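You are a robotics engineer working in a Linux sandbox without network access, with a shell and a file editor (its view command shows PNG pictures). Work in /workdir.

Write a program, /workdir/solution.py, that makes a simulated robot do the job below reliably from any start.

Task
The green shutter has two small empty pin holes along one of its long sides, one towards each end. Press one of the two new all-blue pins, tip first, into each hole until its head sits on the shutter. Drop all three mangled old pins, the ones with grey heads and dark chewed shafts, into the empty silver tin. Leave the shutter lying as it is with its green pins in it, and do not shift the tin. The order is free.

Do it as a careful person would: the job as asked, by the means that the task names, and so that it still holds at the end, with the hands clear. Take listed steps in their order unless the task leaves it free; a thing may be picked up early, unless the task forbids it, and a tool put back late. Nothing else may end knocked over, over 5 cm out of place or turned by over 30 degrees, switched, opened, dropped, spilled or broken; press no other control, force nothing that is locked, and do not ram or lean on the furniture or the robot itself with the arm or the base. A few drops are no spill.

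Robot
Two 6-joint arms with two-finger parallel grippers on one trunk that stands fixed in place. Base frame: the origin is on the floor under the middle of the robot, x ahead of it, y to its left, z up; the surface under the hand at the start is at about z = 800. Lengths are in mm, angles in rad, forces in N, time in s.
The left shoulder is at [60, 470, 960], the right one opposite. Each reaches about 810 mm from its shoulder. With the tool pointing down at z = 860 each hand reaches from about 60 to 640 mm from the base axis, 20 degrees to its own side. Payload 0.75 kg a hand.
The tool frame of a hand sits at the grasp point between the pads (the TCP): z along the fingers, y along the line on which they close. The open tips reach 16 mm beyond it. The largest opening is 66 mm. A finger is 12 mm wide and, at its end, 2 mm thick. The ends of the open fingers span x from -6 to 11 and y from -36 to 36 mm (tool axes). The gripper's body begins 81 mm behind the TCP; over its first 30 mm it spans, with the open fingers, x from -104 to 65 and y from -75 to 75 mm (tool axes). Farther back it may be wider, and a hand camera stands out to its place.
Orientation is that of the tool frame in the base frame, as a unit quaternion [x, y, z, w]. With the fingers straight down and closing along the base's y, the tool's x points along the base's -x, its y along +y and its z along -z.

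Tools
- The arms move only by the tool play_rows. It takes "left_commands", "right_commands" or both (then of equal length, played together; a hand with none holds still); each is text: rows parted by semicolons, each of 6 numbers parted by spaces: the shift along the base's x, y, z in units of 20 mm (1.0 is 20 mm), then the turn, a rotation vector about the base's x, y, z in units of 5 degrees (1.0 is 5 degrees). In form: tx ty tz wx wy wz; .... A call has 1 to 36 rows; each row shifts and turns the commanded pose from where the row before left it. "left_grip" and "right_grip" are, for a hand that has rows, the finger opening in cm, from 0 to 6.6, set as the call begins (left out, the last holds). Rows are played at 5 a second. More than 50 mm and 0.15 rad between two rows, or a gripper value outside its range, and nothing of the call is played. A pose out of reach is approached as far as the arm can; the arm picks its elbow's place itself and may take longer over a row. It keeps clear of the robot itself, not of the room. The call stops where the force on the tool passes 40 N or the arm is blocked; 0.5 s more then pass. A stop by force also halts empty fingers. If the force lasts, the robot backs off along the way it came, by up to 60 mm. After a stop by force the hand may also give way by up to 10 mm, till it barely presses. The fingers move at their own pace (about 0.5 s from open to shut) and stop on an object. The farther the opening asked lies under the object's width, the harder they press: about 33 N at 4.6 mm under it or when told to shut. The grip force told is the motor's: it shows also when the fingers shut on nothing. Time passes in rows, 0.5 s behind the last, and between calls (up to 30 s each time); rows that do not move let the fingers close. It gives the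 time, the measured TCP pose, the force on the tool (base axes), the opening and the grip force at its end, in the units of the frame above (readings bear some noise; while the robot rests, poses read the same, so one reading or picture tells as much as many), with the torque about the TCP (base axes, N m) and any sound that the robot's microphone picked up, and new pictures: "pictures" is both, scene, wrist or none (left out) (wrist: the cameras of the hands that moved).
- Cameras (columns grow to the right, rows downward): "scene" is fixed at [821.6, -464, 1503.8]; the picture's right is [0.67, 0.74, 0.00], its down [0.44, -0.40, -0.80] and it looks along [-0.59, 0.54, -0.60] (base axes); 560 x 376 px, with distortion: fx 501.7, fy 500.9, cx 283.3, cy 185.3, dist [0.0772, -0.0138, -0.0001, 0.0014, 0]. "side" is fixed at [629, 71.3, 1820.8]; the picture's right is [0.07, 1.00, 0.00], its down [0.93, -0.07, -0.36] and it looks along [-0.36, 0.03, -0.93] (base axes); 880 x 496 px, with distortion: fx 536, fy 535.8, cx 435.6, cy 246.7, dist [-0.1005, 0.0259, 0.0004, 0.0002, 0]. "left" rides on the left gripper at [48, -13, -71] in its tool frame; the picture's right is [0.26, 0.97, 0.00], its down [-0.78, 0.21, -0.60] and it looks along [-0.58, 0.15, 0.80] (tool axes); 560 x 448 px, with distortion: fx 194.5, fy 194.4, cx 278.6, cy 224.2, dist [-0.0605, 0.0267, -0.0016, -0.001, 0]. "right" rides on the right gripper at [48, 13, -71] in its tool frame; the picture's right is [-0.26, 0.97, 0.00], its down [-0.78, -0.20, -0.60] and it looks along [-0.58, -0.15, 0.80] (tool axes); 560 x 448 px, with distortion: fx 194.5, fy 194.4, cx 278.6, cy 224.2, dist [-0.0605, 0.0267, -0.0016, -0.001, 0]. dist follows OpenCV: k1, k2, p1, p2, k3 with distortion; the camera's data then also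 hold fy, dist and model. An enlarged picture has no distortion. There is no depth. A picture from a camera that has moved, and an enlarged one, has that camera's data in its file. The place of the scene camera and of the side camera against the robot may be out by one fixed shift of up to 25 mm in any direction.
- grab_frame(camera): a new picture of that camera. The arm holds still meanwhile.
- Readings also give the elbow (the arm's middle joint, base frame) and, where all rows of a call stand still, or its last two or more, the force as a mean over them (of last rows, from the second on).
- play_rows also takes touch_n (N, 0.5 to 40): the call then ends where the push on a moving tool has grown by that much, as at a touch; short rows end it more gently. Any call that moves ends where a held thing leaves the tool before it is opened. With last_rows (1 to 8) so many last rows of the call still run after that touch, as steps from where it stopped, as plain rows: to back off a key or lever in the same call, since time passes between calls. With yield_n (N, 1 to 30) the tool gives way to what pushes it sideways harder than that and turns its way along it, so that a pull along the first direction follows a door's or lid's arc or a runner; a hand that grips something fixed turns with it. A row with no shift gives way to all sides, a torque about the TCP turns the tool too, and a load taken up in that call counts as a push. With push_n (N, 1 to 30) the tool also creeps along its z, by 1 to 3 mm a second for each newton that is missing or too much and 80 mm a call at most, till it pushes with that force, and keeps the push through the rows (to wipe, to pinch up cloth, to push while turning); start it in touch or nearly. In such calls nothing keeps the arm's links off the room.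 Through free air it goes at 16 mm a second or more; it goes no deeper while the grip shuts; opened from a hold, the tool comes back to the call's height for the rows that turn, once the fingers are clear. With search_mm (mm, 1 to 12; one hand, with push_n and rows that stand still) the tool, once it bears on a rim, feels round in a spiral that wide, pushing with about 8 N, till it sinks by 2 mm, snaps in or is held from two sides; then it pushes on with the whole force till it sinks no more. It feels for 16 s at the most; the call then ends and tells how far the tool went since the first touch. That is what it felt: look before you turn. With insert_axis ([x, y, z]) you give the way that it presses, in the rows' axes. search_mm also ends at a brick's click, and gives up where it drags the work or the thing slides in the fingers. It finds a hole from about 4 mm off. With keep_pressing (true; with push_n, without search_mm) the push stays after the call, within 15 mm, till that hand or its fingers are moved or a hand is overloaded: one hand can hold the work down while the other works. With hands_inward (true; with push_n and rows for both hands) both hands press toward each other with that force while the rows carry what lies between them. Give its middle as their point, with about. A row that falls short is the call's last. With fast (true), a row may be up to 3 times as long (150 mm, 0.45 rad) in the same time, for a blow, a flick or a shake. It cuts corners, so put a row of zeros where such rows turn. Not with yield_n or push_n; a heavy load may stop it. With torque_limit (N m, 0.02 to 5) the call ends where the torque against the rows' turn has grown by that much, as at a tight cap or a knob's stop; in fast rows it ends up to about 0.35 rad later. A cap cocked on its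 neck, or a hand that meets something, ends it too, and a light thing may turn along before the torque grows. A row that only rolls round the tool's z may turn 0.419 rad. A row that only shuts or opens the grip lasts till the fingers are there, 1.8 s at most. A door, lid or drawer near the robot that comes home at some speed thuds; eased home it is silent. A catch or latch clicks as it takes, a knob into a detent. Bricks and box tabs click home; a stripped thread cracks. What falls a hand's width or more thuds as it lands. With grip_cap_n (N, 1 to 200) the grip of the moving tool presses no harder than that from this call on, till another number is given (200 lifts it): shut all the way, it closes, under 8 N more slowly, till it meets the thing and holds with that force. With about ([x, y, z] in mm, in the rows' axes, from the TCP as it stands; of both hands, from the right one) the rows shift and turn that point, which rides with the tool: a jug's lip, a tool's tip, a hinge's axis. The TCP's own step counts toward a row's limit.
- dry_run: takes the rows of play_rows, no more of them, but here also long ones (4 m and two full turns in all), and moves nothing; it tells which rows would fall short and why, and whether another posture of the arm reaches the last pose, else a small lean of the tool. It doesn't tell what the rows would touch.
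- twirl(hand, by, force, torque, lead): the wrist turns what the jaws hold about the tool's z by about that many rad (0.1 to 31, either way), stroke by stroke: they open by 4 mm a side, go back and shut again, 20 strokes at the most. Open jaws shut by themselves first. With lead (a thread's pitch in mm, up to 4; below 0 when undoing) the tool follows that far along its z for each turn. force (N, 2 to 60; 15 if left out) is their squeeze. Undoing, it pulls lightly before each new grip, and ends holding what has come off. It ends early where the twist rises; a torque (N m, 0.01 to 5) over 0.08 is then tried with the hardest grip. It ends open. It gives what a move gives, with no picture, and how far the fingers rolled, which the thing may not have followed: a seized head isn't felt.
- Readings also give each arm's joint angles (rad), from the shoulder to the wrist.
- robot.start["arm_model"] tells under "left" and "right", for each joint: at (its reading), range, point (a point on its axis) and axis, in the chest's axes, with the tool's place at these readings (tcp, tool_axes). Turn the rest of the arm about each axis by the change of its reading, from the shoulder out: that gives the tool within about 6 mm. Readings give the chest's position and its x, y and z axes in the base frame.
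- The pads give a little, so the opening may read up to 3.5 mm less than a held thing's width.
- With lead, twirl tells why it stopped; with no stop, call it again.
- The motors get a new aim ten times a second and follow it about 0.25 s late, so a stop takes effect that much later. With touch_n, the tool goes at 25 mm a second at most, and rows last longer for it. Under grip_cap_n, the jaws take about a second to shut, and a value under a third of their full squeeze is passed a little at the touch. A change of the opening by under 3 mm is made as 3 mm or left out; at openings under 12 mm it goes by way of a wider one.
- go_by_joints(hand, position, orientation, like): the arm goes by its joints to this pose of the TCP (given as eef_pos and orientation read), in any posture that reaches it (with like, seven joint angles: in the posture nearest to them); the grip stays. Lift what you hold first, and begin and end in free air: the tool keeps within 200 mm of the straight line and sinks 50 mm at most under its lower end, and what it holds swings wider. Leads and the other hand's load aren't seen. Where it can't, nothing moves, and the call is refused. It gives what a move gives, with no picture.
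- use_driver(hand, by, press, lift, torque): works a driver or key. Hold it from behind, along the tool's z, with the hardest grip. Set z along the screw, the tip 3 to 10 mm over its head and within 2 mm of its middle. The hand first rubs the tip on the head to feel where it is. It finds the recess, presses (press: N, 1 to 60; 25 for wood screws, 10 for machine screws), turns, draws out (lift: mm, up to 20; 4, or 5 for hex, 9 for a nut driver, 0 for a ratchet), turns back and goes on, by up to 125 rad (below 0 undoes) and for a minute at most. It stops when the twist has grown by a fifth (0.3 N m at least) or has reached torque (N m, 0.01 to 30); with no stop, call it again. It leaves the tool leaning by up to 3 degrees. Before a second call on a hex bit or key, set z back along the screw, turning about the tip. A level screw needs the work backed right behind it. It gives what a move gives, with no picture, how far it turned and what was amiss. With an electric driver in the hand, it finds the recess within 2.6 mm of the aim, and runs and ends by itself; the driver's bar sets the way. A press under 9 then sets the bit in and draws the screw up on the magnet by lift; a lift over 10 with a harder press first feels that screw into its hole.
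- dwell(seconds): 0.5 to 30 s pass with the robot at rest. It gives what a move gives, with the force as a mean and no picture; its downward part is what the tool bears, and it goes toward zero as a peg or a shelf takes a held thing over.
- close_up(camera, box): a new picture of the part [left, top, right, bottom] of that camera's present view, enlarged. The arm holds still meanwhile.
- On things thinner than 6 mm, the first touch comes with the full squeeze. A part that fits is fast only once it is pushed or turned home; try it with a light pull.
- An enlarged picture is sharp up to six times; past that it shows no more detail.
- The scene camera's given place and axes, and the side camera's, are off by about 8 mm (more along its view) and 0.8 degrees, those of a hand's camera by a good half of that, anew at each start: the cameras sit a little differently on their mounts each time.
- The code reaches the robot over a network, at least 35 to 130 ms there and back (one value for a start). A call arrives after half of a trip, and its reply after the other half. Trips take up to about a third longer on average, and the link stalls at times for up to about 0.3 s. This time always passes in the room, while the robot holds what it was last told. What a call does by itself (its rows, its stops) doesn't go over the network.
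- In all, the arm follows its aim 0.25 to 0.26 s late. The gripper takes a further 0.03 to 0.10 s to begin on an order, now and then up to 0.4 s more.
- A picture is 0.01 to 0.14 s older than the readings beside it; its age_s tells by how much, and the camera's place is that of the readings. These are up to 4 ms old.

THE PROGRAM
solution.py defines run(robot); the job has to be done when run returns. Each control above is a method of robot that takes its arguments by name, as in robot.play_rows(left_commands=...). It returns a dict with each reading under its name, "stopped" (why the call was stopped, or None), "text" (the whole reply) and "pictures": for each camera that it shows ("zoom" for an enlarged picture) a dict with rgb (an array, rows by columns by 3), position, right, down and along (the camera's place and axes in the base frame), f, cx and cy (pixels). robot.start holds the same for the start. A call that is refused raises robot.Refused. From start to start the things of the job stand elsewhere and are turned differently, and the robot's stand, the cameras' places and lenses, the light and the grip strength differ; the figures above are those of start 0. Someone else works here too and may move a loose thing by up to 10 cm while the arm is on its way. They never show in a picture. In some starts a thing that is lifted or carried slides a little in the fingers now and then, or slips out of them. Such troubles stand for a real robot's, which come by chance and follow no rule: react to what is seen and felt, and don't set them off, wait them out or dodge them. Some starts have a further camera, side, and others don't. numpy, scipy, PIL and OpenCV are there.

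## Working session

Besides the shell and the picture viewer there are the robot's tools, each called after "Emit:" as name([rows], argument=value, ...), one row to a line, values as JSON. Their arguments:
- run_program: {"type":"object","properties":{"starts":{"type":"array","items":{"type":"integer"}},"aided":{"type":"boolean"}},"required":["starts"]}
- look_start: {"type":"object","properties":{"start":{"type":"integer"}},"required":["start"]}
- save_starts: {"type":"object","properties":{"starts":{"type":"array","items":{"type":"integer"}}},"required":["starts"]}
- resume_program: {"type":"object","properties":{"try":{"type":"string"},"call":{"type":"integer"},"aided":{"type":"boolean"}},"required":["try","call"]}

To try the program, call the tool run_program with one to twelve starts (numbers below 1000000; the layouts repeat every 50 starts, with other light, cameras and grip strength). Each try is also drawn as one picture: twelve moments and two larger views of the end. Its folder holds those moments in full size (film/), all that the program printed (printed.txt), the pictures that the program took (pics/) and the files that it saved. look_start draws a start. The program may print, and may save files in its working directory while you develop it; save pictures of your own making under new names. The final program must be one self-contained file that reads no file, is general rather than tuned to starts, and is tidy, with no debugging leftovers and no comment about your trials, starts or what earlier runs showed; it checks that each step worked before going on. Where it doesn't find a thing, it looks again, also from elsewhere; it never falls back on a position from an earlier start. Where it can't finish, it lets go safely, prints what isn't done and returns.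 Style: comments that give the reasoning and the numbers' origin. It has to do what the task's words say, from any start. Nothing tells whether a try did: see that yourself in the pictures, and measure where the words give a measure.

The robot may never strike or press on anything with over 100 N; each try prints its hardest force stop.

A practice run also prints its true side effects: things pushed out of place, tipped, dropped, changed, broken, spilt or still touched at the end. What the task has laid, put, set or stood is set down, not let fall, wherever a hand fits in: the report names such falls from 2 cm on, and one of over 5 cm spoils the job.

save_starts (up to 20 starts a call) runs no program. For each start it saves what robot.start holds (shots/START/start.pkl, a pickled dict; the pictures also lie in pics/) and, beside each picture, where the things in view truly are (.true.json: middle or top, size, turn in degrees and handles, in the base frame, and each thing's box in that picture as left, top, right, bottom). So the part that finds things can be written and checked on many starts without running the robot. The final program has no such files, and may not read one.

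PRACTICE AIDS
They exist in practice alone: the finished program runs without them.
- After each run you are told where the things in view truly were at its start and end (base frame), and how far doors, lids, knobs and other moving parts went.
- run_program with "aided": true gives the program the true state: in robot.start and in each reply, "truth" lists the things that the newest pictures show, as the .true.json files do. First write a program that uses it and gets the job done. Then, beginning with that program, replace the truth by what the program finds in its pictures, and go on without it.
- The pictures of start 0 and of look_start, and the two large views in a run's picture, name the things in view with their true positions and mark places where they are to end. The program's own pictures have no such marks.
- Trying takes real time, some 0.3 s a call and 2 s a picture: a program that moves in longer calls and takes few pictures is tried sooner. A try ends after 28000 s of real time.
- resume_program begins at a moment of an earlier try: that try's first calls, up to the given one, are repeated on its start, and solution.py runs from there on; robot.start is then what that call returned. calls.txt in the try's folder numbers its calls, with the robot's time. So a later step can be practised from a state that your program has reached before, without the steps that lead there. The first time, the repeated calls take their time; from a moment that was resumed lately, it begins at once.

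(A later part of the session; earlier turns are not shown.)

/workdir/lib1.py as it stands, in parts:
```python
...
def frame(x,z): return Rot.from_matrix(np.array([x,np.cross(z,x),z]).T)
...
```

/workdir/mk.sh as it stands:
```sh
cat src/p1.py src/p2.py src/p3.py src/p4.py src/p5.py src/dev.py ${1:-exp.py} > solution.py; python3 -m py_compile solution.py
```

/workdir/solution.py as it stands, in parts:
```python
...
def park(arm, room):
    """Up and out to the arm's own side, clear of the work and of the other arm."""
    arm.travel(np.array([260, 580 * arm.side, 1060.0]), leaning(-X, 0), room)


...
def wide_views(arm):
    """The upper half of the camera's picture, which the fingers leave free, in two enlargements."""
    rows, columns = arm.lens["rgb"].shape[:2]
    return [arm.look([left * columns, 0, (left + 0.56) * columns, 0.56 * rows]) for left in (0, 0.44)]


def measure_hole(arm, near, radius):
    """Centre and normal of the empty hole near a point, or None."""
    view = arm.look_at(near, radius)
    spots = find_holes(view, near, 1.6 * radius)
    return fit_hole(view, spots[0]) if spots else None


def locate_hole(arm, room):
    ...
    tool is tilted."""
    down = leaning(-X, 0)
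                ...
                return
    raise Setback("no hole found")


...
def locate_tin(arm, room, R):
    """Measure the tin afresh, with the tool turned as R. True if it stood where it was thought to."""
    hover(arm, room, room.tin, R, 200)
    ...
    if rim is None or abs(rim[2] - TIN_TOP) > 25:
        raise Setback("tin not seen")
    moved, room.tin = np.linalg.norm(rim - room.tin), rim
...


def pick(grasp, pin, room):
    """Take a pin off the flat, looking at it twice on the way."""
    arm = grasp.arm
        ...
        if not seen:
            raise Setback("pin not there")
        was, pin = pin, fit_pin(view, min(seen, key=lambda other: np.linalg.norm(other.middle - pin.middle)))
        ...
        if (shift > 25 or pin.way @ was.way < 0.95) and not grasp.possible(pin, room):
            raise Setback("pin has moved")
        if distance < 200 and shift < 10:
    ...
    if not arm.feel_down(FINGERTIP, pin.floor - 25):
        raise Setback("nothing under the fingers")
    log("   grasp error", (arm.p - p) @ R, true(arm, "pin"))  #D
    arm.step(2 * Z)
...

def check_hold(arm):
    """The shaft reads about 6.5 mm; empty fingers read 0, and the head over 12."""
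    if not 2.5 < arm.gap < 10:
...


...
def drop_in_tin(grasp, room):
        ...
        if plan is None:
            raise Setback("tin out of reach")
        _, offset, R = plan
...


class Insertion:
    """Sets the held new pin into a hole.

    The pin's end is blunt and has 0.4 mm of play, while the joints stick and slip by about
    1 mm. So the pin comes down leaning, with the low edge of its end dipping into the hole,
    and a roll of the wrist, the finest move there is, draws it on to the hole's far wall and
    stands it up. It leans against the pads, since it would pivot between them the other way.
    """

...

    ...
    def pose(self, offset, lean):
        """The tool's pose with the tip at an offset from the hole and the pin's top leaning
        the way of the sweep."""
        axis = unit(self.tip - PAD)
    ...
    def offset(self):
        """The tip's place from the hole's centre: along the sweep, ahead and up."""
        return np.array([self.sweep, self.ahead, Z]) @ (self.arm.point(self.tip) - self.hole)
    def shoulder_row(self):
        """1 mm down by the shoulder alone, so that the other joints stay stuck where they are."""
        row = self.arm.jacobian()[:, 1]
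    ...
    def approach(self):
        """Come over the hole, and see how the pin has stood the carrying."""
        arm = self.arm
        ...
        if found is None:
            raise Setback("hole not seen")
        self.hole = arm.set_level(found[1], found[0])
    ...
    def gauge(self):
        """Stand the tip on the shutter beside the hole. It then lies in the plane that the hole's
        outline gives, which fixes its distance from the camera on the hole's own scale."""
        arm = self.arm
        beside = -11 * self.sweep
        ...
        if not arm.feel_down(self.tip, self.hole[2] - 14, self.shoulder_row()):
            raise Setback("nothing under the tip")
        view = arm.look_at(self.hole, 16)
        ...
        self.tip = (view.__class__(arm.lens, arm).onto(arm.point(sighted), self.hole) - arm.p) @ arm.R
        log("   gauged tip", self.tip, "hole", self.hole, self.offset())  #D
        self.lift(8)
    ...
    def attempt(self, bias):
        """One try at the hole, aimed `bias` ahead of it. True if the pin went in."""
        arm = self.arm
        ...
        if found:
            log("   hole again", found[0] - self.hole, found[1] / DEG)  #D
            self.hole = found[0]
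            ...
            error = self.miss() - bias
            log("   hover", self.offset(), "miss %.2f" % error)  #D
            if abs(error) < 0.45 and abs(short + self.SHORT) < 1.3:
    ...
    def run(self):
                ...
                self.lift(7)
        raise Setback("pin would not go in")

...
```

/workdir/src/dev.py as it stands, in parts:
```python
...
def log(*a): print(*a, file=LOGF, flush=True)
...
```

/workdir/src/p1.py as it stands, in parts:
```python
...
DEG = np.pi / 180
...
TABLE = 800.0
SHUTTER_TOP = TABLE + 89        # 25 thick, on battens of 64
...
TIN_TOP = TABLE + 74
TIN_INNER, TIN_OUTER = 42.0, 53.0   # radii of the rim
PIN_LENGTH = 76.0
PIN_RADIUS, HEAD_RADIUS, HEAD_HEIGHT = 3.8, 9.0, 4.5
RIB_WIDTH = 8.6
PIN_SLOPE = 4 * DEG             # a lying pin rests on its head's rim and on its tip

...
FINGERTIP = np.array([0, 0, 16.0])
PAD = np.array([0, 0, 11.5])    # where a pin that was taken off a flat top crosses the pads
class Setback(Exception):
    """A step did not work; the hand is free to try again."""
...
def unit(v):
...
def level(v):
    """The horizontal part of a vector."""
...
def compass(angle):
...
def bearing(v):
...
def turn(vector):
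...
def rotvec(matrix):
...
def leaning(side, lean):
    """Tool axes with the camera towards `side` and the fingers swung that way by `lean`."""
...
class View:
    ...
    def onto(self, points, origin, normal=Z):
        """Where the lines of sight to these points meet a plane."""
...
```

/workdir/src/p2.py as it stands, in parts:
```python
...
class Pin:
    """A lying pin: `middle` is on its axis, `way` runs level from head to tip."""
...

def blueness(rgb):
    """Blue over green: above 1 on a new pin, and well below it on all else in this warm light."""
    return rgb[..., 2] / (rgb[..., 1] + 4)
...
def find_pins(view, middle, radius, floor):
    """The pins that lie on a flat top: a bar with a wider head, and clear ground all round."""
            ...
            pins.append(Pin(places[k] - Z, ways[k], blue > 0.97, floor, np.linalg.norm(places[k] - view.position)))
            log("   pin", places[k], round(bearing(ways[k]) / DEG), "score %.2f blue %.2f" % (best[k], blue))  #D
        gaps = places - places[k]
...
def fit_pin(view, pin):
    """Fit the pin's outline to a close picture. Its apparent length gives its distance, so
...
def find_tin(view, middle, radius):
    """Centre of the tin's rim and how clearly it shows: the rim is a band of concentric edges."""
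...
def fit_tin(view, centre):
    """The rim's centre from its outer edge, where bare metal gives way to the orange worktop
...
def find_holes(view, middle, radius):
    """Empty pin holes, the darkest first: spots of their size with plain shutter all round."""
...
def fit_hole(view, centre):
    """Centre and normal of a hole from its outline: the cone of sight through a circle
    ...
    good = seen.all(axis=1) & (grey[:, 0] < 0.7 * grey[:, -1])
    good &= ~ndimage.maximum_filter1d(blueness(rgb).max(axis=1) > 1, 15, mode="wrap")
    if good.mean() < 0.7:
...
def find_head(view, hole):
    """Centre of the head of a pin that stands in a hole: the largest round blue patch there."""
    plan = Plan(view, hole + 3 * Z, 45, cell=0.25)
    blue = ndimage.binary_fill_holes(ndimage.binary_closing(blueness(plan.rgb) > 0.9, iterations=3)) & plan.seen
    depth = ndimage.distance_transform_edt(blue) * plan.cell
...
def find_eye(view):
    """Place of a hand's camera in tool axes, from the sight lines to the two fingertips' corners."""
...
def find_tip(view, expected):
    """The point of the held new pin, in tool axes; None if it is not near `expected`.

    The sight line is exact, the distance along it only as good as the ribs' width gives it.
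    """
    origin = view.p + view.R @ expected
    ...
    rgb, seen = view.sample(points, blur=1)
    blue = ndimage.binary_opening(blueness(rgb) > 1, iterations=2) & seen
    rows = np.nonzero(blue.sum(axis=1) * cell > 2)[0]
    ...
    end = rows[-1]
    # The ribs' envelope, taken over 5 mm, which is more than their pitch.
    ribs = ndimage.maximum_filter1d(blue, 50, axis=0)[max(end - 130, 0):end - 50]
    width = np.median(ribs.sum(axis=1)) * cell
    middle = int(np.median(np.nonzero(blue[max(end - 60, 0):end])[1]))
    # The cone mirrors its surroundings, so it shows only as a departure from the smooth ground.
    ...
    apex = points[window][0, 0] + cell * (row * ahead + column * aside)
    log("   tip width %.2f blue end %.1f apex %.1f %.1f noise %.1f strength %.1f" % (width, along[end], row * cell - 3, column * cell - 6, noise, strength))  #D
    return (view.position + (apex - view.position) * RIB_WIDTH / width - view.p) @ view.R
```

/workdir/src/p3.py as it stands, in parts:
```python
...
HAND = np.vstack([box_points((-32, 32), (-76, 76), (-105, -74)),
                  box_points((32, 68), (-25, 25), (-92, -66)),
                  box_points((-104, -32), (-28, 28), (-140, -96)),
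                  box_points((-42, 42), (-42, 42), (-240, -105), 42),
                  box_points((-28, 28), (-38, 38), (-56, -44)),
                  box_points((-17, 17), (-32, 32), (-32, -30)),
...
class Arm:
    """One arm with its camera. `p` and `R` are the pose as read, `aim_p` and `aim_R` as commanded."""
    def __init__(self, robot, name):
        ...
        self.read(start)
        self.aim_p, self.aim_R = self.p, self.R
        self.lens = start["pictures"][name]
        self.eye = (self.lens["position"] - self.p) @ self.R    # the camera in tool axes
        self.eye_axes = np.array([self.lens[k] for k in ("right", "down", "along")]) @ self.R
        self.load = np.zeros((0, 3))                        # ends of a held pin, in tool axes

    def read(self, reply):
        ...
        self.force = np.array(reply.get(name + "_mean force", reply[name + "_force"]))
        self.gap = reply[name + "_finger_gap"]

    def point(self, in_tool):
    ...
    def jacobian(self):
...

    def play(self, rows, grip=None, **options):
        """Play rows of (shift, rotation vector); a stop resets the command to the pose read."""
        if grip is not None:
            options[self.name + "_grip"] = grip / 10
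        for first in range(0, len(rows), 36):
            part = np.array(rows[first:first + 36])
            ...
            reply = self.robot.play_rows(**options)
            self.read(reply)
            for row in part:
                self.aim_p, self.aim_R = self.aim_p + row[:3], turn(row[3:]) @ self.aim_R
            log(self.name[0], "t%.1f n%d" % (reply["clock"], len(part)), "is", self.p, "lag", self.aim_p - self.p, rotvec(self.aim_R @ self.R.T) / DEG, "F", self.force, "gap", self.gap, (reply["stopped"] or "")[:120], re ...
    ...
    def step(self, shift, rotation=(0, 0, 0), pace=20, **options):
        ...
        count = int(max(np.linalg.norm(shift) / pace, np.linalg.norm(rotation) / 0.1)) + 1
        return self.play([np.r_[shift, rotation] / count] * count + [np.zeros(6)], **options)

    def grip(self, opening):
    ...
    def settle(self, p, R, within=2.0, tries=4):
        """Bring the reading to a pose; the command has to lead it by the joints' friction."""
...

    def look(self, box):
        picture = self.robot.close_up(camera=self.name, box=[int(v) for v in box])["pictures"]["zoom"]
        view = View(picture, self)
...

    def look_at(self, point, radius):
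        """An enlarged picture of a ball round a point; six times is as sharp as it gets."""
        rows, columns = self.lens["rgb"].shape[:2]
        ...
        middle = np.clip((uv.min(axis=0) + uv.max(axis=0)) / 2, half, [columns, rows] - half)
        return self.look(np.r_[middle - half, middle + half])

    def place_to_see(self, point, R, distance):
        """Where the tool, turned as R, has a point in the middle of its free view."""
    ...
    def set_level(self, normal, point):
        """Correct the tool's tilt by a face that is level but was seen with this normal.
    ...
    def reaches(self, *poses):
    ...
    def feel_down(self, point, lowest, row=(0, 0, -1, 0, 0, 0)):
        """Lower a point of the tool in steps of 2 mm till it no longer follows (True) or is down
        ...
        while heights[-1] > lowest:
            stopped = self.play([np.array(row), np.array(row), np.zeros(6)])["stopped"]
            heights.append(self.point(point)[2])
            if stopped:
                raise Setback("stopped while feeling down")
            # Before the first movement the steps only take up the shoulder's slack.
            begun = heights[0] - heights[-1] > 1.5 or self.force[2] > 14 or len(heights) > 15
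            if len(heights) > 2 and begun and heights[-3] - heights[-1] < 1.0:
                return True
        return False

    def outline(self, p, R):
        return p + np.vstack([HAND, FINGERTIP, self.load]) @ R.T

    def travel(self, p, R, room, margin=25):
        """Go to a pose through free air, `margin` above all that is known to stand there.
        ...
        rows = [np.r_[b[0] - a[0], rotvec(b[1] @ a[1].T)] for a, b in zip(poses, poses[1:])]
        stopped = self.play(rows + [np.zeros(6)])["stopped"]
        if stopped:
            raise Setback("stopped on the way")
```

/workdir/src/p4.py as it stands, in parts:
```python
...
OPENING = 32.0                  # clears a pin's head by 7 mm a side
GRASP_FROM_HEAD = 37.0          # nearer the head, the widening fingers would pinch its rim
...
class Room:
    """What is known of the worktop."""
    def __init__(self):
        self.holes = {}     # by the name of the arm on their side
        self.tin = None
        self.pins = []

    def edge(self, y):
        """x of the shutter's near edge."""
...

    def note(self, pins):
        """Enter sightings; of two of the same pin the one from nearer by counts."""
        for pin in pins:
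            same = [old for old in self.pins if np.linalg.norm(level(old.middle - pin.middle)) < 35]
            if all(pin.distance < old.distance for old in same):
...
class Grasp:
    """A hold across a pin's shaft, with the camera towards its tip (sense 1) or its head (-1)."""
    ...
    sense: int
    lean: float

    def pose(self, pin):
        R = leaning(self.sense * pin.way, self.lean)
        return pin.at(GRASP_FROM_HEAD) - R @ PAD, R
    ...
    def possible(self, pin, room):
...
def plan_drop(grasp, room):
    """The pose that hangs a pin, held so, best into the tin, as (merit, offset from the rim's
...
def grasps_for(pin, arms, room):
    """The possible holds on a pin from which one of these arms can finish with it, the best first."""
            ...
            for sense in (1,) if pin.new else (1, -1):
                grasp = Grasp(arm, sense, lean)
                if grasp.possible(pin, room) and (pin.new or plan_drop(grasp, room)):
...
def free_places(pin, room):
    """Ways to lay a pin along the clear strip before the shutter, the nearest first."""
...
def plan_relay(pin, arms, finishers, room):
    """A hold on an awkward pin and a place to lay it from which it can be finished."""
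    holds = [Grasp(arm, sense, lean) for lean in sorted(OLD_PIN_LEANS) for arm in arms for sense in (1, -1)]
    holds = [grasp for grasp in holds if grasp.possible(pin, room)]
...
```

View /workdir/view/a.png

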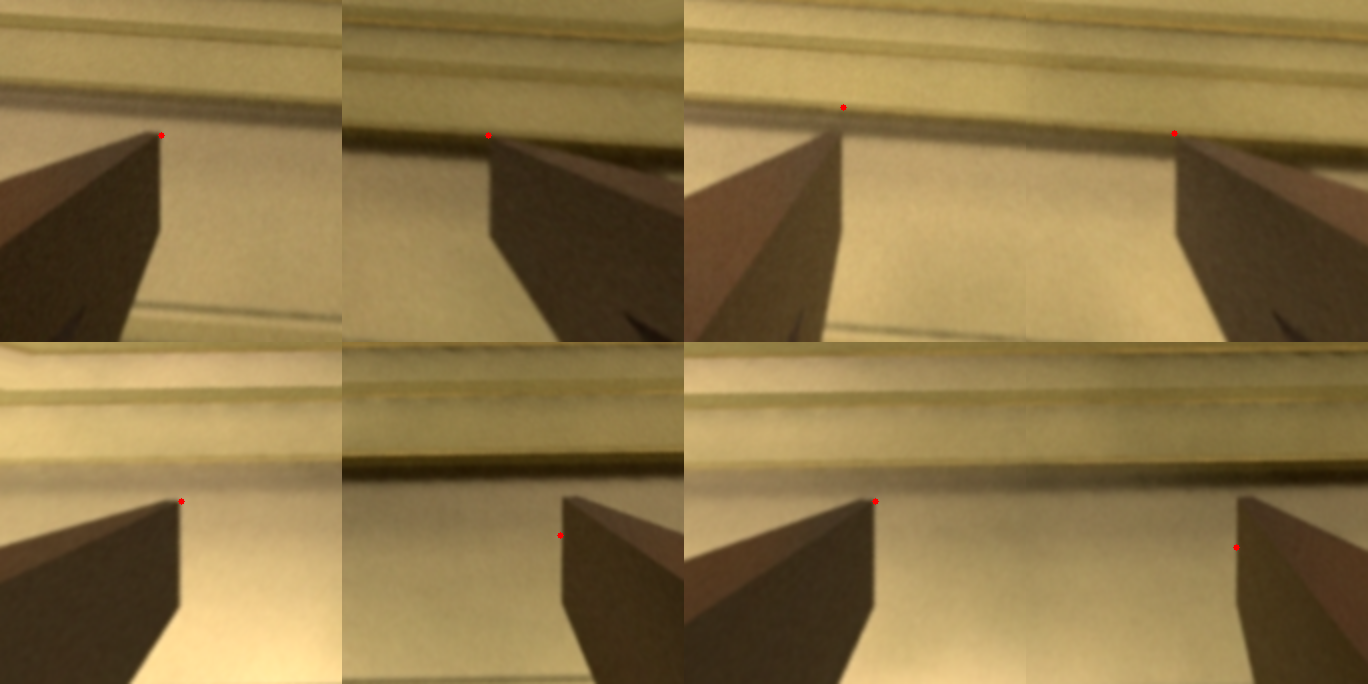

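```bash
cd /workdir && cp -r src src_v1 && python3 - <<'E'
import re
def sub(path, old, new, cnt=1):
    s=open(path).read()
    assert s.count(old)>=1, (path, old)
    open(path,'w').write(s.replace(old,new,cnt))
p1,p2,p3,p4,p5=['src/p%d.py'%i for i in range(1,6)]
sub(p1,"RIB_WIDTH = 8.6\n","")
# ---- p2
sub(p2,'''    """Blue over green: above 1 on a new pin, and well below it on all else in this warm light."""''',
'''    """Blue over green: about 1.1 on a new pin, 0.7 on an old one and 0.6 on the shutter's paint."""''')
sub(p2,"blueness(rgb).max(axis=1) > 1, 15","blueness(rgb).max(axis=1) > BLUE, 15")
sub(p2,"blueness(plan.rgb) > 0.9, iterations=3","blueness(plan.rgb) > BLUE, iterations=3")
sub(p2,'''def blueness(rgb):''','''BLUE = 0.85     # parts a new pin from the shutter


def blueness(rgb):''')
sub(p2,'''    """The point of the held new pin, in tool axes; None if it is not near `expected`.

    The sight line is exact, the distance along it only as good as the ribs' width gives it.
    """''','''    """The place nearest to `expected` on the sight line to the held new pin's point, both in
    tool axes. None if no pin ends within some 15 mm of there."""''')
sub(p2,"blueness(rgb) > 1, iterations=2","blueness(rgb) > BLUE, iterations=2")
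sub(p2,'''    # The ribs' envelope, taken over 5 mm, which is more than their pitch.
    ribs = ndimage.maximum_filter1d(blue, 50, axis=0)[max(end - 130, 0):end - 50]
    width = np.median(ribs.sum(axis=1)) * cell
''','')
sub(p2,'''    log("   tip width %.2f blue end %.1f apex %.1f %.1f noise %.1f strength %.1f" % (width, along[end],''','''    log("   tip blue end %.1f apex %.1f %.1f noise %.1f strength %.1f" % (along[end],''')
sub(p2,"    return (view.position + (apex - view.position) * RIB_WIDTH / width - view.p) @ view.R","    return (apex - view.p) @ view.R")
sub(p2,'''log("   pin", places[k], round(bearing(ways[k]) / DEG), "score %.2f blue %.2f" % (best[k], blue))''','''log("   pin", places[k], round(bearing(ways[k]) / DEG), "score %.2f blue %.2f ground %.2f" % (best[k], blue, plan.read(blueness(ground), places[k:k + 1])[0]))''')
# ---- p3
sub(p3,'''        self.load = np.zeros((0, 3))                        # ends of a held pin, in tool axes
''','''        self.grasp = None                                   # how it holds a pin, if it does
        self.sounds = ""
        self.parked = False
''')
sub(p3,'''        self.gap = reply[name + "_finger_gap"]
''','''        self.gap = reply[name + "_finger_gap"]
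''')
sub(p3,'''    def play(self, rows, grip=None, **options):
        """Play rows of (shift, rotation vector); a stop resets the command to the pose read."""
        if grip is not None:
            options[self.name + "_grip"] = grip / 10
''','''    def play(self, rows, grip=None):
        """Play rows of (shift, rotation vector); a stop resets the command to the pose read."""
        options = {} if grip is None else {self.name + "_grip": grip / 10}
        self.parked = False
''')
sub(p3,'''            self.read(reply)
            for row in part:''','''            self.read(reply)
            self.sounds += str(reply.get("heard") or "")
            for row in part:''')
sub(p3,'''                self.aim_p, self.aim_R = self.p, self.R
                break
        return reply

    def step(self, shift, rotation=(0, 0, 0), pace=20, **options):''','''                self.aim_p, self.aim_R = self.p, self.R
                raise Setback(reply["stopped"])

    def step(self, shift, rotation=(0, 0, 0), pace=20, grip=None):''')
sub(p3,"        return self.play([np.r_[shift, rotation] / count] * count + [np.zeros(6)], **options)","        self.play([np.r_[shift, rotation] / count] * count + [np.zeros(6)], grip)")
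sub(p3,'''    def look(self, box):
        picture = self.robot.close_up(camera=self.name, box=[int(v) for v in box])''','''    def look(self, box):
        picture = self.robot.close_up(camera=self.name, box=[int(v) for v in box])''')
sub(p3,'''    def look_at(self, point, radius):
        """An enlarged picture of a ball round a point; six times is as sharp as it gets."""''','''    def frame(self, point, radius):
        """The part of the picture that holds a ball round a point; a sixth is as sharp as it gets."""''')
sub(p3,'''        return self.look(np.r_[middle - half, middle + half])
''','''        return np.r_[middle - half, middle + half]

    def look_at(self, point, radius):
        return self.look(self.frame(point, radius))
''')
sub(p3,'''            stopped = self.play([np.array(row), np.array(row), np.zeros(6)])["stopped"]
            heights.append(self.point(point)[2])
            if stopped:
                raise Setback("stopped while feeling down")
            # Before the first movement the steps only take up the shoulder's slack.
            begun = heights[0] - heights[-1] > 1.5 or self.force[2] > 14 or len(heights) > 15
            if len(heights) > 2 and begun and heights[-3] - heights[-1] < 1.0:
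                return True
''','''            self.play([np.array(row), np.array(row), np.zeros(6)])
            heights.append(self.point(point)[2])
            # Before the first movement the steps only take up the shoulder's slack.
            begun = heights[0] - heights[-1] > 1.5 or len(heights) > 15
            if len(heights) > 2 and begun and heights[-3] - heights[-1] < 1.0:
                return True
            # Sinking freely, the reading stays under 8 N.
            if self.force[2] > 13 and heights[-2] - heights[-1] < 0.5:
                return True
''')
sub(p3,'''        return p + np.vstack([HAND, FINGERTIP, self.load]) @ R.T
''','''        ends = PAD + np.outer([-1, 1], self.grasp.axis() * PIN_LENGTH / 2) if self.grasp else PAD
        return p + np.vstack([HAND, FINGERTIP, ends]) @ R.T
''')
sub(p3,'''        stopped = self.play(rows + [np.zeros(6)])["stopped"]
        if stopped:
            raise Setback("stopped on the way")
''','''        self.play(rows + [np.zeros(6)])
''')
E
cat > src/p5.py <<'E'


# ---------------------------------------------------------------- the steps of the job

DOWN = leaning(-X, 0)


def park(arm, room):
    """Up and out to the arm's own side, clear of the work and of the other arm."""
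    if not arm.parked:
        arm.travel(np.array([260, 580 * arm.side, 1060.0]), DOWN, room)
        arm.parked = True


def hover(arm, room, point, R, distance):
    arm.travel(arm.place_to_see(point, R, distance), R, room)


def wide_views(arm):
    """The upper half of the camera's picture, which the fingers leave free, in two enlargements."""
    rows, columns = arm.lens["rgb"].shape[:2]
    return [arm.look([left * columns, 0, (left + 0.56) * columns, 0.56 * rows]) for left in (0, 0.44)]


def calibrate_eye(arm):
    """Learn how the camera sits on its mount. Of pictures from several places the brightest
    counts in each pixel, which leaves the dark fingers and no dark line behind them."""
    box = arm.frame(arm.point(FINGERTIP), 42)
    view = arm.look(box)
    for shift in ([17, 0, 0], [11, -19 * arm.side, 0], [23, -13 * arm.side, 0], [15, -25 * arm.side, 0]):
        arm.step(np.array(shift, float))
        view.rgb = np.maximum(view.rgb, arm.look(box).rgb)
        eye = find_eye(view)
        if eye is not None:
            arm.eye = eye
            return


def measure_hole(arm, near, radius):
    """Centre and normal of the empty hole near a point, or None."""
    view = arm.look_at(near, radius)
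    spots = find_holes(view, near, 1.6 * radius)
    return fit_hole(view, spots[0]) if spots else None


def locate_hole(arm, room):
    """Find the hole on an arm's side, and learn by it how the tool is tilted."""
    stations = ((440, 540), (440, 400), (440, 680), (540, 540), (350, 540), (540, 400), (540, 680))
    for count, (x, y) in enumerate(stations):
        arm.travel(np.array([x, y * arm.side, SHUTTER_TOP + 170]), DOWN, room)
        if count == 0:
            calibrate_eye(arm)
            arm.travel(np.array([x, y * arm.side, SHUTTER_TOP + 170]), DOWN, room)
        spots = [spot for view in wide_views(arm) for spot in find_holes(view, view.position, 240)]
        for spot in spots:
            # From the side, at 45 degrees, the hole's outline shows a tilt best.
            p = spot + [-15, -105 * arm.side, 110] - DOWN @ arm.eye
            if not arm.reaches((p, DOWN)):
                continue
            arm.travel(p, DOWN, room)
            found = measure_hole(arm, spot, 40)
            found = found and measure_hole(arm, found[0], 18)
            # The readings are never 9 degrees or 20 mm out; such a spot is no hole in the top.
            if found and found[1][2] > np.cos(9 * DEG) and abs(found[0][2] - SHUTTER_TOP) < 20:
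                room.holes[arm.name] = arm.set_level(found[1], found[0])
                log("HOLE", arm.name, room.holes[arm.name])  #D
                return
    raise Setback("no hole found")


def survey(arm, room, stations):
    """Look down from above these (distance before the shutter's edge, y) for pins and the tin."""
    for before, y in stations:
        target = np.array([room.edge(y) - before, y, TABLE if before > 0 else SHUTTER_TOP - 30])
        if not arm.reaches((arm.place_to_see(target, DOWN, 330), DOWN)):
            continue
        hover(arm, room, target, DOWN, 330)
        for view in wide_views(arm):
            room.note_tin(*find_tin(view, view.position, 260))
            for floor in (TABLE, SHUTTER_TOP):
                room.note_pins(find_pins(view, view.position, 300, floor))


def locate_tin(arm, room, R):
    """Measure the tin afresh, with the tool turned as R. True if it stood where it was thought to."""
    hover(arm, room, room.tin, R, 200)
    view = arm.look_at(room.tin, 110)
    centre, score = find_tin(view, room.tin, 170)
    rim = fit_tin(view, centre) if score > 0.2 else None
    log("   tin", centre, "%.2f" % score, rim)  #D
    if rim is None or abs(rim[2] - TIN_TOP) > 25:
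        y, room.tin, room.tin_score = room.tin[1], None, 0
        survey(arm, room, [(110, y + 70 * arm.side), (110, y - 70 * arm.side)])
        if room.tin is None:
            raise Setback("tin not seen")
        return False
    moved, room.tin = np.linalg.norm(rim - room.tin), rim
    return moved < 25


def check_hold(arm):
    """The shaft reads about 6.5 mm; empty fingers read 0, and the head over 12."""
    if not 2.5 < arm.gap < 10:
        raise Setback("no pin's shaft in the fingers")


def touch_down(arm, floor):
    """Set the fingertips on a flat top, and take the pressure off again."""
    if not arm.feel_down(FINGERTIP, floor - 25):
        raise Setback("nothing under the fingers")
    arm.step(5 * Z)


def let_go(arm, opening, away):
    arm.grasp = None
    arm.grip(opening)
    arm.step(60 * away, pace=9)


def pick(grasp, pin, room):
    """Take a pin off the flat, looking at it twice on the way."""
    arm = grasp.arm
    for distance in (200, 150, 150, 150):
        hover(arm, room, pin.middle, grasp.pose(pin)[1], distance)
        view = arm.look_at(pin.middle, 0.5 * distance)
        seen = [other for other in find_pins(view, pin.middle, 150, pin.floor)
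                if other.new == pin.new and room.may_lie(other)]
        room.pins.remove(pin)
        if not seen:
            raise Setback("pin not there")
        was, pin = pin, fit_pin(view, min(seen, key=lambda other: np.linalg.norm(other.middle - pin.middle)))
        room.pins = [other for other in room.pins if np.linalg.norm(level(other.middle - pin.middle)) > 20] + [pin]
        log("   fitted", pin.middle, bearing(pin.way) / DEG)  #D
        shift = np.linalg.norm(level(pin.middle - was.middle))
        if (shift > 25 or pin.way @ was.way < 0.95) and not grasp.possible(pin, room):
            raise Setback("pin has moved")
        if distance < 200 and shift < 10:
            break
    p, R = grasp.pose(pin)
    arm.step(p + 32 * Z - arm.aim_p, rotvec(R @ arm.aim_R.T), pace=12, grip=OPENING)
    arm.step(-18 * Z, pace=6)
    arm.settle(level(p) + arm.p[2] * Z, R, tries=2)
    touch_down(arm, pin.floor)
    log("   grasp error", (arm.p - p) @ R)  #D
    room.pins.remove(pin)
    arm.grip(0)
    arm.grasp = grasp
    arm.step(55 * Z, pace=8)
    check_hold(arm)
    return pin


def lay(grasp, place, room):
    """Set the held pin down on the worktop. One that has turned in the fingers turns back on it."""
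    arm = grasp.arm
    p, R = grasp.pose(place)
    arm.travel(p + 60 * Z, R, room)
    arm.step(-25 * Z, pace=8)
    touch_down(arm, TABLE)
    let_go(arm, OPENING, Z)
    room.pins.append(place)


def drop_in_tin(grasp, room):
    """Hang the held pin into the tin and open the fingers."""
    arm = grasp.arm
    for _ in range(4):
        plan = plan_drop(grasp, room)
        if plan is None:
            raise Setback("tin out of reach")
        _, offset, R = plan
        log("   drop", plan[0], offset, R[:, 2] * 10)  #D
        if locate_tin(arm, room, R):
            break
    else:
        raise Setback("tin not seen twice in one place")
    p = room.tin + offset
    arm.step(p + 60 * Z - arm.p, pace=12)
    arm.settle(p + 55 * Z, R, within=4, tries=2)
    check_hold(arm)
    arm.step(p - arm.p, pace=8)
    arm.settle(p, R, within=4, tries=1)
    check_hold(arm)
    let_go(arm, 26, Z)      # wide enough for the head to pass


class Insertion:
    """Sets the held new pin into a hole.

    The pin's end is blunt and has 0.4 mm of play, while the joints stick and slip by about
    1 mm. So the pin comes down leaning, with the low edge of its end dipping into the hole,
    and a roll of the wrist, the finest move there is, draws it on to the hole's far wall and
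    stands it up. It leans against the pads, since it would pivot between them the other way.
    """

    LEAN = 15 * DEG
    SHORT = 3.0         # how far before the hole's centre the tip comes down

    def __init__(self, grasp, room):
        self.arm, self.room = grasp.arm, room
        self.tip = PAD + (PIN_LENGTH - GRASP_FROM_HEAD) * grasp.axis()
        self.hole = room.holes[self.arm.name]
        for angle in (45, 55, 35, 65, 75):
            self.ahead = compass(-self.arm.side * angle * DEG)
            self.sweep = -self.arm.side * np.cross(Z, self.ahead)    # towards the shutter's edge
            poses = [self.pose(height * Z, lean) for height in (-25, 40) for lean in (0, self.LEAN)]
            if self.arm.reaches(*poses):
                break
        self.axes = np.array([self.sweep, self.ahead, Z])

    def pose(self, offset, lean):
        """The tool's pose with the tip at an offset from the hole and the pin's top leaning
        the way of the sweep."""
        axis = unit(self.tip - PAD)
        R = leaning(-self.ahead, np.arctan2(axis[2], axis[0]) - np.pi / 2)
        R = turn(np.cross(R @ axis, -Z)) @ R
        R = turn(R[:, 2] * -lean / (np.cross(R[:, 2], R @ axis) @ self.sweep)) @ R
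        return self.hole + offset - R @ self.tip, R

    def offset(self):
        """The tip's place from the hole's centre: along the sweep, ahead and up."""
        return self.axes @ (self.arm.point(self.tip) - self.hole)

    def moves_tip(self, row):
        """How a small row moves the tip: along the sweep, ahead and up."""
        return self.axes @ (row[:3] + np.cross(row[3:], self.arm.R @ self.tip))

    def shoulder_row(self):
        """1 mm down by the shoulder alone, so that the other joints stay stuck where they are."""
        row = self.arm.jacobian()[:, 1]
        return row / -self.moves_tip(row)[2]

    def roll_row(self):
        """1 mm along the sweep by the wrist's roll alone."""
        row = np.r_[0, 0, 0, self.arm.R[:, 2]]
        return row / self.moves_tip(row)[0]

    def landing(self):
        """Where along the sweep the tip would come down from here, and how far ahead of the
        hole's centre the roll would then take it."""
        at = self.offset()
        at += max(at[2] - 1, 0) * self.moves_tip(self.shoulder_row())
        return at[0], at[1] - at[0] * self.moves_tip(self.roll_row())[1]

    def see_tip(self):
        tip = find_tip(self.arm.look_at(self.arm.point(self.tip), 20), self.tip)
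        log("   tip", tip)  #D
        if tip is None:
            raise Setback("pin askew in the fingers")
        return tip

    def take_tip(self, tip):
        """Go on with this tip, unless the pin has slid or turned so far that the hand would
        meet the shutter or leave its reach."""
        self.tip, free = tip, tip - PAD
        if not (24 < np.linalg.norm(free) < 56 and 22 * DEG < np.arctan2(free[2], free[0]) < 62 * DEG):
            raise Setback("pin askew in the fingers")

    def approach(self):
        """Come over the hole, and see how the pin has stood the carrying."""
        arm = self.arm
        arm.travel(*self.pose(40 * Z - 25 * self.ahead - 10 * self.sweep, 0), self.room)
        check_hold(arm)
        found = measure_hole(arm, self.hole, 35) or measure_hole(arm, self.hole, 90)
        if found is None:
            raise Setback("hole not seen")
        self.hole = arm.set_level(found[1], found[0])
        self.take_tip(self.see_tip())

    def gauge(self):
        """Stand the tip on the shutter beside the hole. It then lies in the plane that the hole's
        outline gives, which fixes its distance from the camera on the hole's own scale.
        Returns by how much that has corrected the tip."""
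        arm = self.arm
        p, R = self.pose(20 * Z - 11 * self.sweep, 0)
        arm.step(p - arm.p, rotvec(R @ arm.R.T), pace=8)
        arm.settle(level(p) + arm.p[2] * Z, R, within=4, tries=1)
        arm.step((10 - self.offset()[2]) * Z, pace=4)
        if not arm.feel_down(self.tip, self.hole[2] - 16, self.shoulder_row()):
            raise Setback("nothing under the tip")
        view = arm.look_at(self.hole, 16)
        spots = find_holes(view, self.hole, 24)
        found = fit_hole(view, spots[0] if spots else view.onto(self.hole, SHUTTER_TOP * Z))
        log("   gauge", self.offset(), found)  #D
        if found is None:
            raise Setback("hole not seen")
        self.hole = arm.set_level(found[1], found[0])
        # The end's middle stays about 0.3 mm up, as the pin is never quite upright.
        plane, up = (self.hole + 0.3 * Z - arm.p) @ arm.R - arm.eye, arm.R[2]
        self.lift(self.offset()[2] + 7)
        sight, was = self.see_tip() - arm.eye, self.tip
        self.take_tip(arm.eye + sight * (plane @ up) / (sight @ up))
        log("   gauged tip", self.tip, "hole", self.hole, self.offset())  #D
        return np.linalg.norm(self.tip - was)

    def lift(self, height):
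        """Raise the tip; the first 12 mm or so of the command go into the shoulder's friction."""
        for _ in range(8):
            if self.offset()[2] > height - 2:
                return
            self.arm.step(min(height - self.offset()[2] + 2, 8) * Z, pace=4)

    def aim(self, bias):
        """Hang the leaning pin some 4 mm over where it is to come down."""
        arm = self.arm
        p, R = self.pose(-self.SHORT * self.sweep + max(self.offset()[2], 6) * Z, self.LEAN)
        arm.step(p - arm.p, rotvec(R @ arm.R.T), pace=5)
        found = fit_hole(arm.look_at(self.hole, 12), self.hole)
        if found:
            log("   hole again", self.axes @ (found[0] - self.hole), found[1] / DEG)  #D
            self.hole = found[0]
        for _ in range(20):
            (along, ahead), height = self.landing(), self.offset()[2]
            error = np.array([along + self.SHORT, ahead - bias])
            log("   hover", self.offset(), "error", error)  #D
            if abs(error[0]) < 1.2 and abs(error[1]) < 0.45 and height < 6:
                return
            sink = min(height - 4, 4) if abs(height - 4) > 1.5 else 0
            arm.step(-np.r_[0.8 * error, sink] @ self.axes)

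    def attempt(self, bias):
        """One try at the hole, aimed `bias` ahead of it. True if the pin went in."""
        arm = self.arm
        self.aim(bias)
        arm.feel_down(self.tip, self.hole[2] - 4, self.shoulder_row())
        down = self.offset(); land = self.landing(); arm.look_at(self.hole, 12)  #D
        arm.play([self.roll_row() * (2 - self.offset()[0]) / 8] * 8 + [np.zeros(6)])
        swept = self.offset()  #D
        upright = rotvec(self.pose(0 * Z, 0)[1] @ arm.R.T)
        shift = (np.eye(3) - turn(upright)) @ arm.R @ self.tip - 1.5 * self.sweep - 4 * Z
        arm.play([np.r_[shift, upright] / 8] * 8 + [np.zeros(6)])
        up = self.offset()  #D
        if self.offset()[2] < -1.5:
            arm.feel_down(self.tip, self.hole[2] - 24)
        log("ATTEMPT", arm.name, "bias", bias, "miss %.2f" % land[1], "down", down, "swept", swept, "up", up, "end", self.offset())  #D
        return self.offset()[2] < -7

    def run(self):
        """Returns the hole's place once the pin stands in it and the hand is clear."""
        self.approach()
        for biases in ((0, 0.9, -0.9), (0, 1.6, -1.6), (0.5, -0.5, 2.3, -2.3)):
            # A tip that was far off means that the pin stood askew on its edge.
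            if self.gauge() > 5:
                self.gauge()
            for bias in biases:
                if self.attempt(bias):
                    self.arm.step(2 * Z)
                    let_go(self.arm, OPENING, -self.arm.R[:, 2])
                    return self.hole
                self.lift(7)
                if np.linalg.norm(self.see_tip() - self.tip) > 0.7:
                    break
        raise Setback("pin would not go in")


def see_head(arm, room):
    """The head of the pin in this arm's hole, seen from 125 mm; None if there is none."""
    hole = room.holes[arm.name]
    arm.travel(arm.place_to_see(hole, DOWN, 220), DOWN, room, margin=PIN_LENGTH + 10)
    head = find_head(arm.look_at(hole, 45), hole)
    log("   head", head)  #D
    if head is not None:
        hover(arm, room, head, DOWN, 125)
        head = find_head(arm.look_at(head, 25), head - 3 * Z)
        log("   head", head)  #D
    return head


def press(arm, head):
    """Push a pin home with the shut fingertips, with up to 35 N; push fits take 30 N at most.
    True if it was heard to snap in."""
    p = head - DOWN @ FINGERTIP
    arm.sounds = ""
    arm.step(p + 32 * Z - arm.p, pace=10, grip=0)
    arm.step(p + 14 * Z - arm.p, pace=6)
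    arm.settle(level(p) + arm.p[2] * Z, DOWN, tries=3)
    arm.feel_down(FINGERTIP, SHUTTER_TOP - 20)
    log("   on head", arm.point(FINGERTIP) - head)  #D
    for _ in range(30):
        snapped = "snap" in arm.sounds or "click" in arm.sounds
        if arm.force[2] > (24 if snapped else 33):
            break
        arm.step(-3 * Z, pace=2)
    log("PRESSED", snapped, arm.point(FINGERTIP) - head)  #D
    arm.step((arm.p[2] - arm.aim_p[2] + 50) * Z, pace=8)
    return snapped


# ---------------------------------------------------------------- the job

class Job:
    """Does what is due next, and gets the hands free again after a setback."""

    # Stations of a search as (distance before the shutter's edge, distance from its middle):
    # the strip where the pins lie, then other parts of it and the shutter's top.
    SEARCHES = ([(95, 360), (95, 100)],
                [(130, 560), (60, 240), (130, -20), (-110, 200), (-110, 480)],
                [(40, 640), (40, 440), (160, 300), (20, 60), (-200, 60), (-200, 400)])

    def __init__(self, robot):
        self.room = Room()
        self.arms = [Arm(robot, name) for name in ("left", "right")]
        self.arm = self.arms[0]     # the one at work
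        self.dropped = 0
        self.filled, self.seated = set(), set()     # holes, by the arms on their sides
        self.pushes = dict.fromkeys(self.arms, 0)
        self.setbacks = 0           # since the last success
        self.searches = 0           # since then
        self.checked = False        # whether the worktop was searched after the last drop

    def use(self, arm):
        for other in self.arms:
            if other is not arm:
                self.arm = other
                park(other, self.room)
        self.arm = arm
        return arm

    def succeed(self):
        self.setbacks = self.searches = 0

    def advance(self):
        """Take the next step; False when none is left."""
        room = self.room
        for arm in self.arms:
            if arm.name not in room.holes:
                locate_hole(self.use(arm), room)
                return True
            if arm in self.filled - self.seated and self.pushes[arm] < 3:
                self.seat(self.use(arm))
                return True
        # The old pins go first: they would be in the hand's way at the new ones.
        pins = sorted(room.pins, key=lambda pin: (pin.new, -abs(pin.middle[1] - room.middle())))
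        turns = self.setbacks // 2 % max(len(pins), 1)
        if room.tin is not None and any(self.handle(pin) for pin in pins[turns:] + pins[:turns]):
            return True
        if (self.checked and not self.undone()) or self.searches == len(self.SEARCHES):
            return False
        self.search()
        return True

    def search(self):
        stations = self.SEARCHES[self.searches]
        self.searches += 1
        log("SEARCH", self.searches)  #D
        for arm in sorted(self.arms, key=lambda arm: arm.parked):
            survey(self.use(arm), self.room, [(before, self.room.middle() + arm.side * y) for before, y in stations])
        self.checked = True
        log("ROOM", self.room.tin, [(pin.middle, round(bearing(pin.way) / DEG), bool(pin.new)) for pin in self.room.pins])  #D

    def handle(self, pin):
        """Finish with a pin, or else lay it where that can be done. False if no hand gets at it."""
        room = self.room
        finishers = [arm for arm in self.arms if not (pin.new and arm in self.filled)]
        grasps = grasps_for(pin, finishers, room)
        if not grasps:
            grasp, place = plan_relay(pin, self.arms, finishers, room)
            log("RELAY", pin.middle, grasp and (grasp.arm.name, grasp.sense, grasp.lean / DEG, place.middle))  #D
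            if grasp is None:
                return False
            self.use(grasp.arm)
            pick(grasp, pin, room)
            lay(grasp, place, room)
            return True
        grasp = grasps[self.setbacks // 2 % len(grasps)]
        arm = self.use(grasp.arm)
        log("PIN", pin.middle, bool(pin.new), arm.name, grasp.sense, grasp.lean / DEG)  #D
        pick(grasp, pin, room)
        if pin.new:
            self.filled.add(arm)    # even if the pin gets lost: it may have dropped into the hole
            room.holes[arm.name] = Insertion(grasp, room).run()
        else:
            drop_in_tin(grasp, room)
            self.dropped += 1
            self.checked = False
        self.succeed()
        return True

    def seat(self, arm):
        head = see_head(arm, self.room)
        if head is None:
            self.filled.discard(arm)
            return
        self.pushes[arm] += 1
        if press(arm, head):
            self.seated.add(arm)

    def recover(self):
        """Lift the hand clear and lay down what it still holds, so that it can be taken anew."""
        arm, room = self.arm, self.room
        self.setbacks += 1
        arm.step(max(TIN_TOP + 70 - arm.p[2], 50) * Z, pace=8)
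        grasp = arm.grasp
        if grasp and arm.gap > 1.5:
            held = Pin(arm.point(PAD), Y, grasp.new, TABLE, np.inf)
            place = next((place for place in free_places(held, room) if grasp.possible(place, room)), None)
            if place is None:
                raise Setback("nowhere to lay the pin")
            lay(grasp, place, room)
        arm.grasp = None

    def undone(self):
        left = max(3 - self.dropped, sum(not pin.new for pin in self.room.pins))
        return ([f"{left} of the old pins not put into the tin"] * (left > 0)
                + [f"the {arm.name} pin not heard to snap in" if arm in self.filled else f"no pin in the {arm.name} hole"
                   for arm in self.arms if arm not in self.seated])


def run(robot):
    job = Job(robot)
    stuck = False
    for _ in range(60):     # a job without setbacks takes 11 steps
        try:
            if stuck:
                job.recover()
                stuck = False
            elif job.setbacks > 10 or not job.advance():
                break
        except Setback as setback:
            log("SETBACK", setback)  #D
            stuck = True
    for arm in job.arms:
        try:
            park(arm, job.room)
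        except Setback as setback:
            print(f"The {arm.name} arm is not parked: {setback}")
    for item in job.undone():
        print("Not done:", item)
    log("END", job.undone())  #D
E
python3 - <<'E'
def sub(path, old, new, cnt=1):
    s=open(path).read()
    assert s.count(old)>=1, (path, old)
    open(path,'w').write(s.replace(old,new,cnt))
p4='/workdir/src/p4.py'
sub(p4,'''        self.tin = None
        self.pins = []
''','''        self.tin, self.tin_score = None, 0
        self.pins = []

    def middle(self):
        """y of the shutter's middle."""
        return np.mean([hole[1] for hole in self.holes.values()])
''')
sub(p4,'''    def note(self, pins):
        """Enter sightings; of two of the same pin the one from nearer by counts."""
        for pin in pins:
''','''    def note_tin(self, centre, score):
        """The clearest sighting counts. A whole rim scores 0.7, half of one 0.35, other things under 0.25."""
        log("   tin", centre, "%.2f" % score)  #D
        if score > max(0.28, self.tin_score) and centre[0] < self.edge(centre[1]):
            self.tin, self.tin_score = centre, score
            self.pins = [pin for pin in self.pins if self.may_lie(pin)]

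    def may_lie(self, pin):
        """Whether a pin can be where it was seen, and isn't in the tin."""
        beyond = pin.middle[0] - self.edge(pin.middle[1])
        in_tin = self.tin is not None and np.linalg.norm(level(pin.middle - self.tin)) < TIN_OUTER
        return not in_tin and (beyond > -10 if pin.floor > TABLE else beyond < 40)

    def note_pins(self, pins):
        """Enter sightings; of two of the same pin the one from nearer by counts."""
        for pin in filter(self.may_lie, pins):
''')
sub(p4,'''    lean: float

''','''    lean: float
    new: bool

''')
sub(p4,"grasp = Grasp(arm, sense, lean)","grasp = Grasp(arm, sense, lean, pin.new)")
sub(p4,"[Grasp(arm, sense, lean) for lean","[Grasp(arm, sense, lean, pin.new) for lean")
E
cd /workdir; echo > exp.py; sh mk.sh && echo ok
cat > summ.py <<'E'
import sys,glob,re
for d in sorted(glob.glob('runs/%s_*'%sys.argv[1]),key=lambda d:int(d.split('start')[-1].split('_')[0])):
    try: L=open(d+'/log.txt').read().splitlines()
    except: print(d,'no log'); continue
    pat=sys.argv[2] if len(sys.argv)>2 else '^(SETBACK|END|RELAY|ATTEMPT|PRESSED)'
    t=[l for l in L if re.match(r'[lr] t',l)]
    print('==',d[5:],t[-1].split()[1] if t else '')
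    for l in L:
        if re.search(pat,l): print('  ',re.sub(r' +',' ',l.replace('array',''))[:int(sys.argv[3]) if len(sys.argv)>3 else 150])
E
```

```text
ok
```

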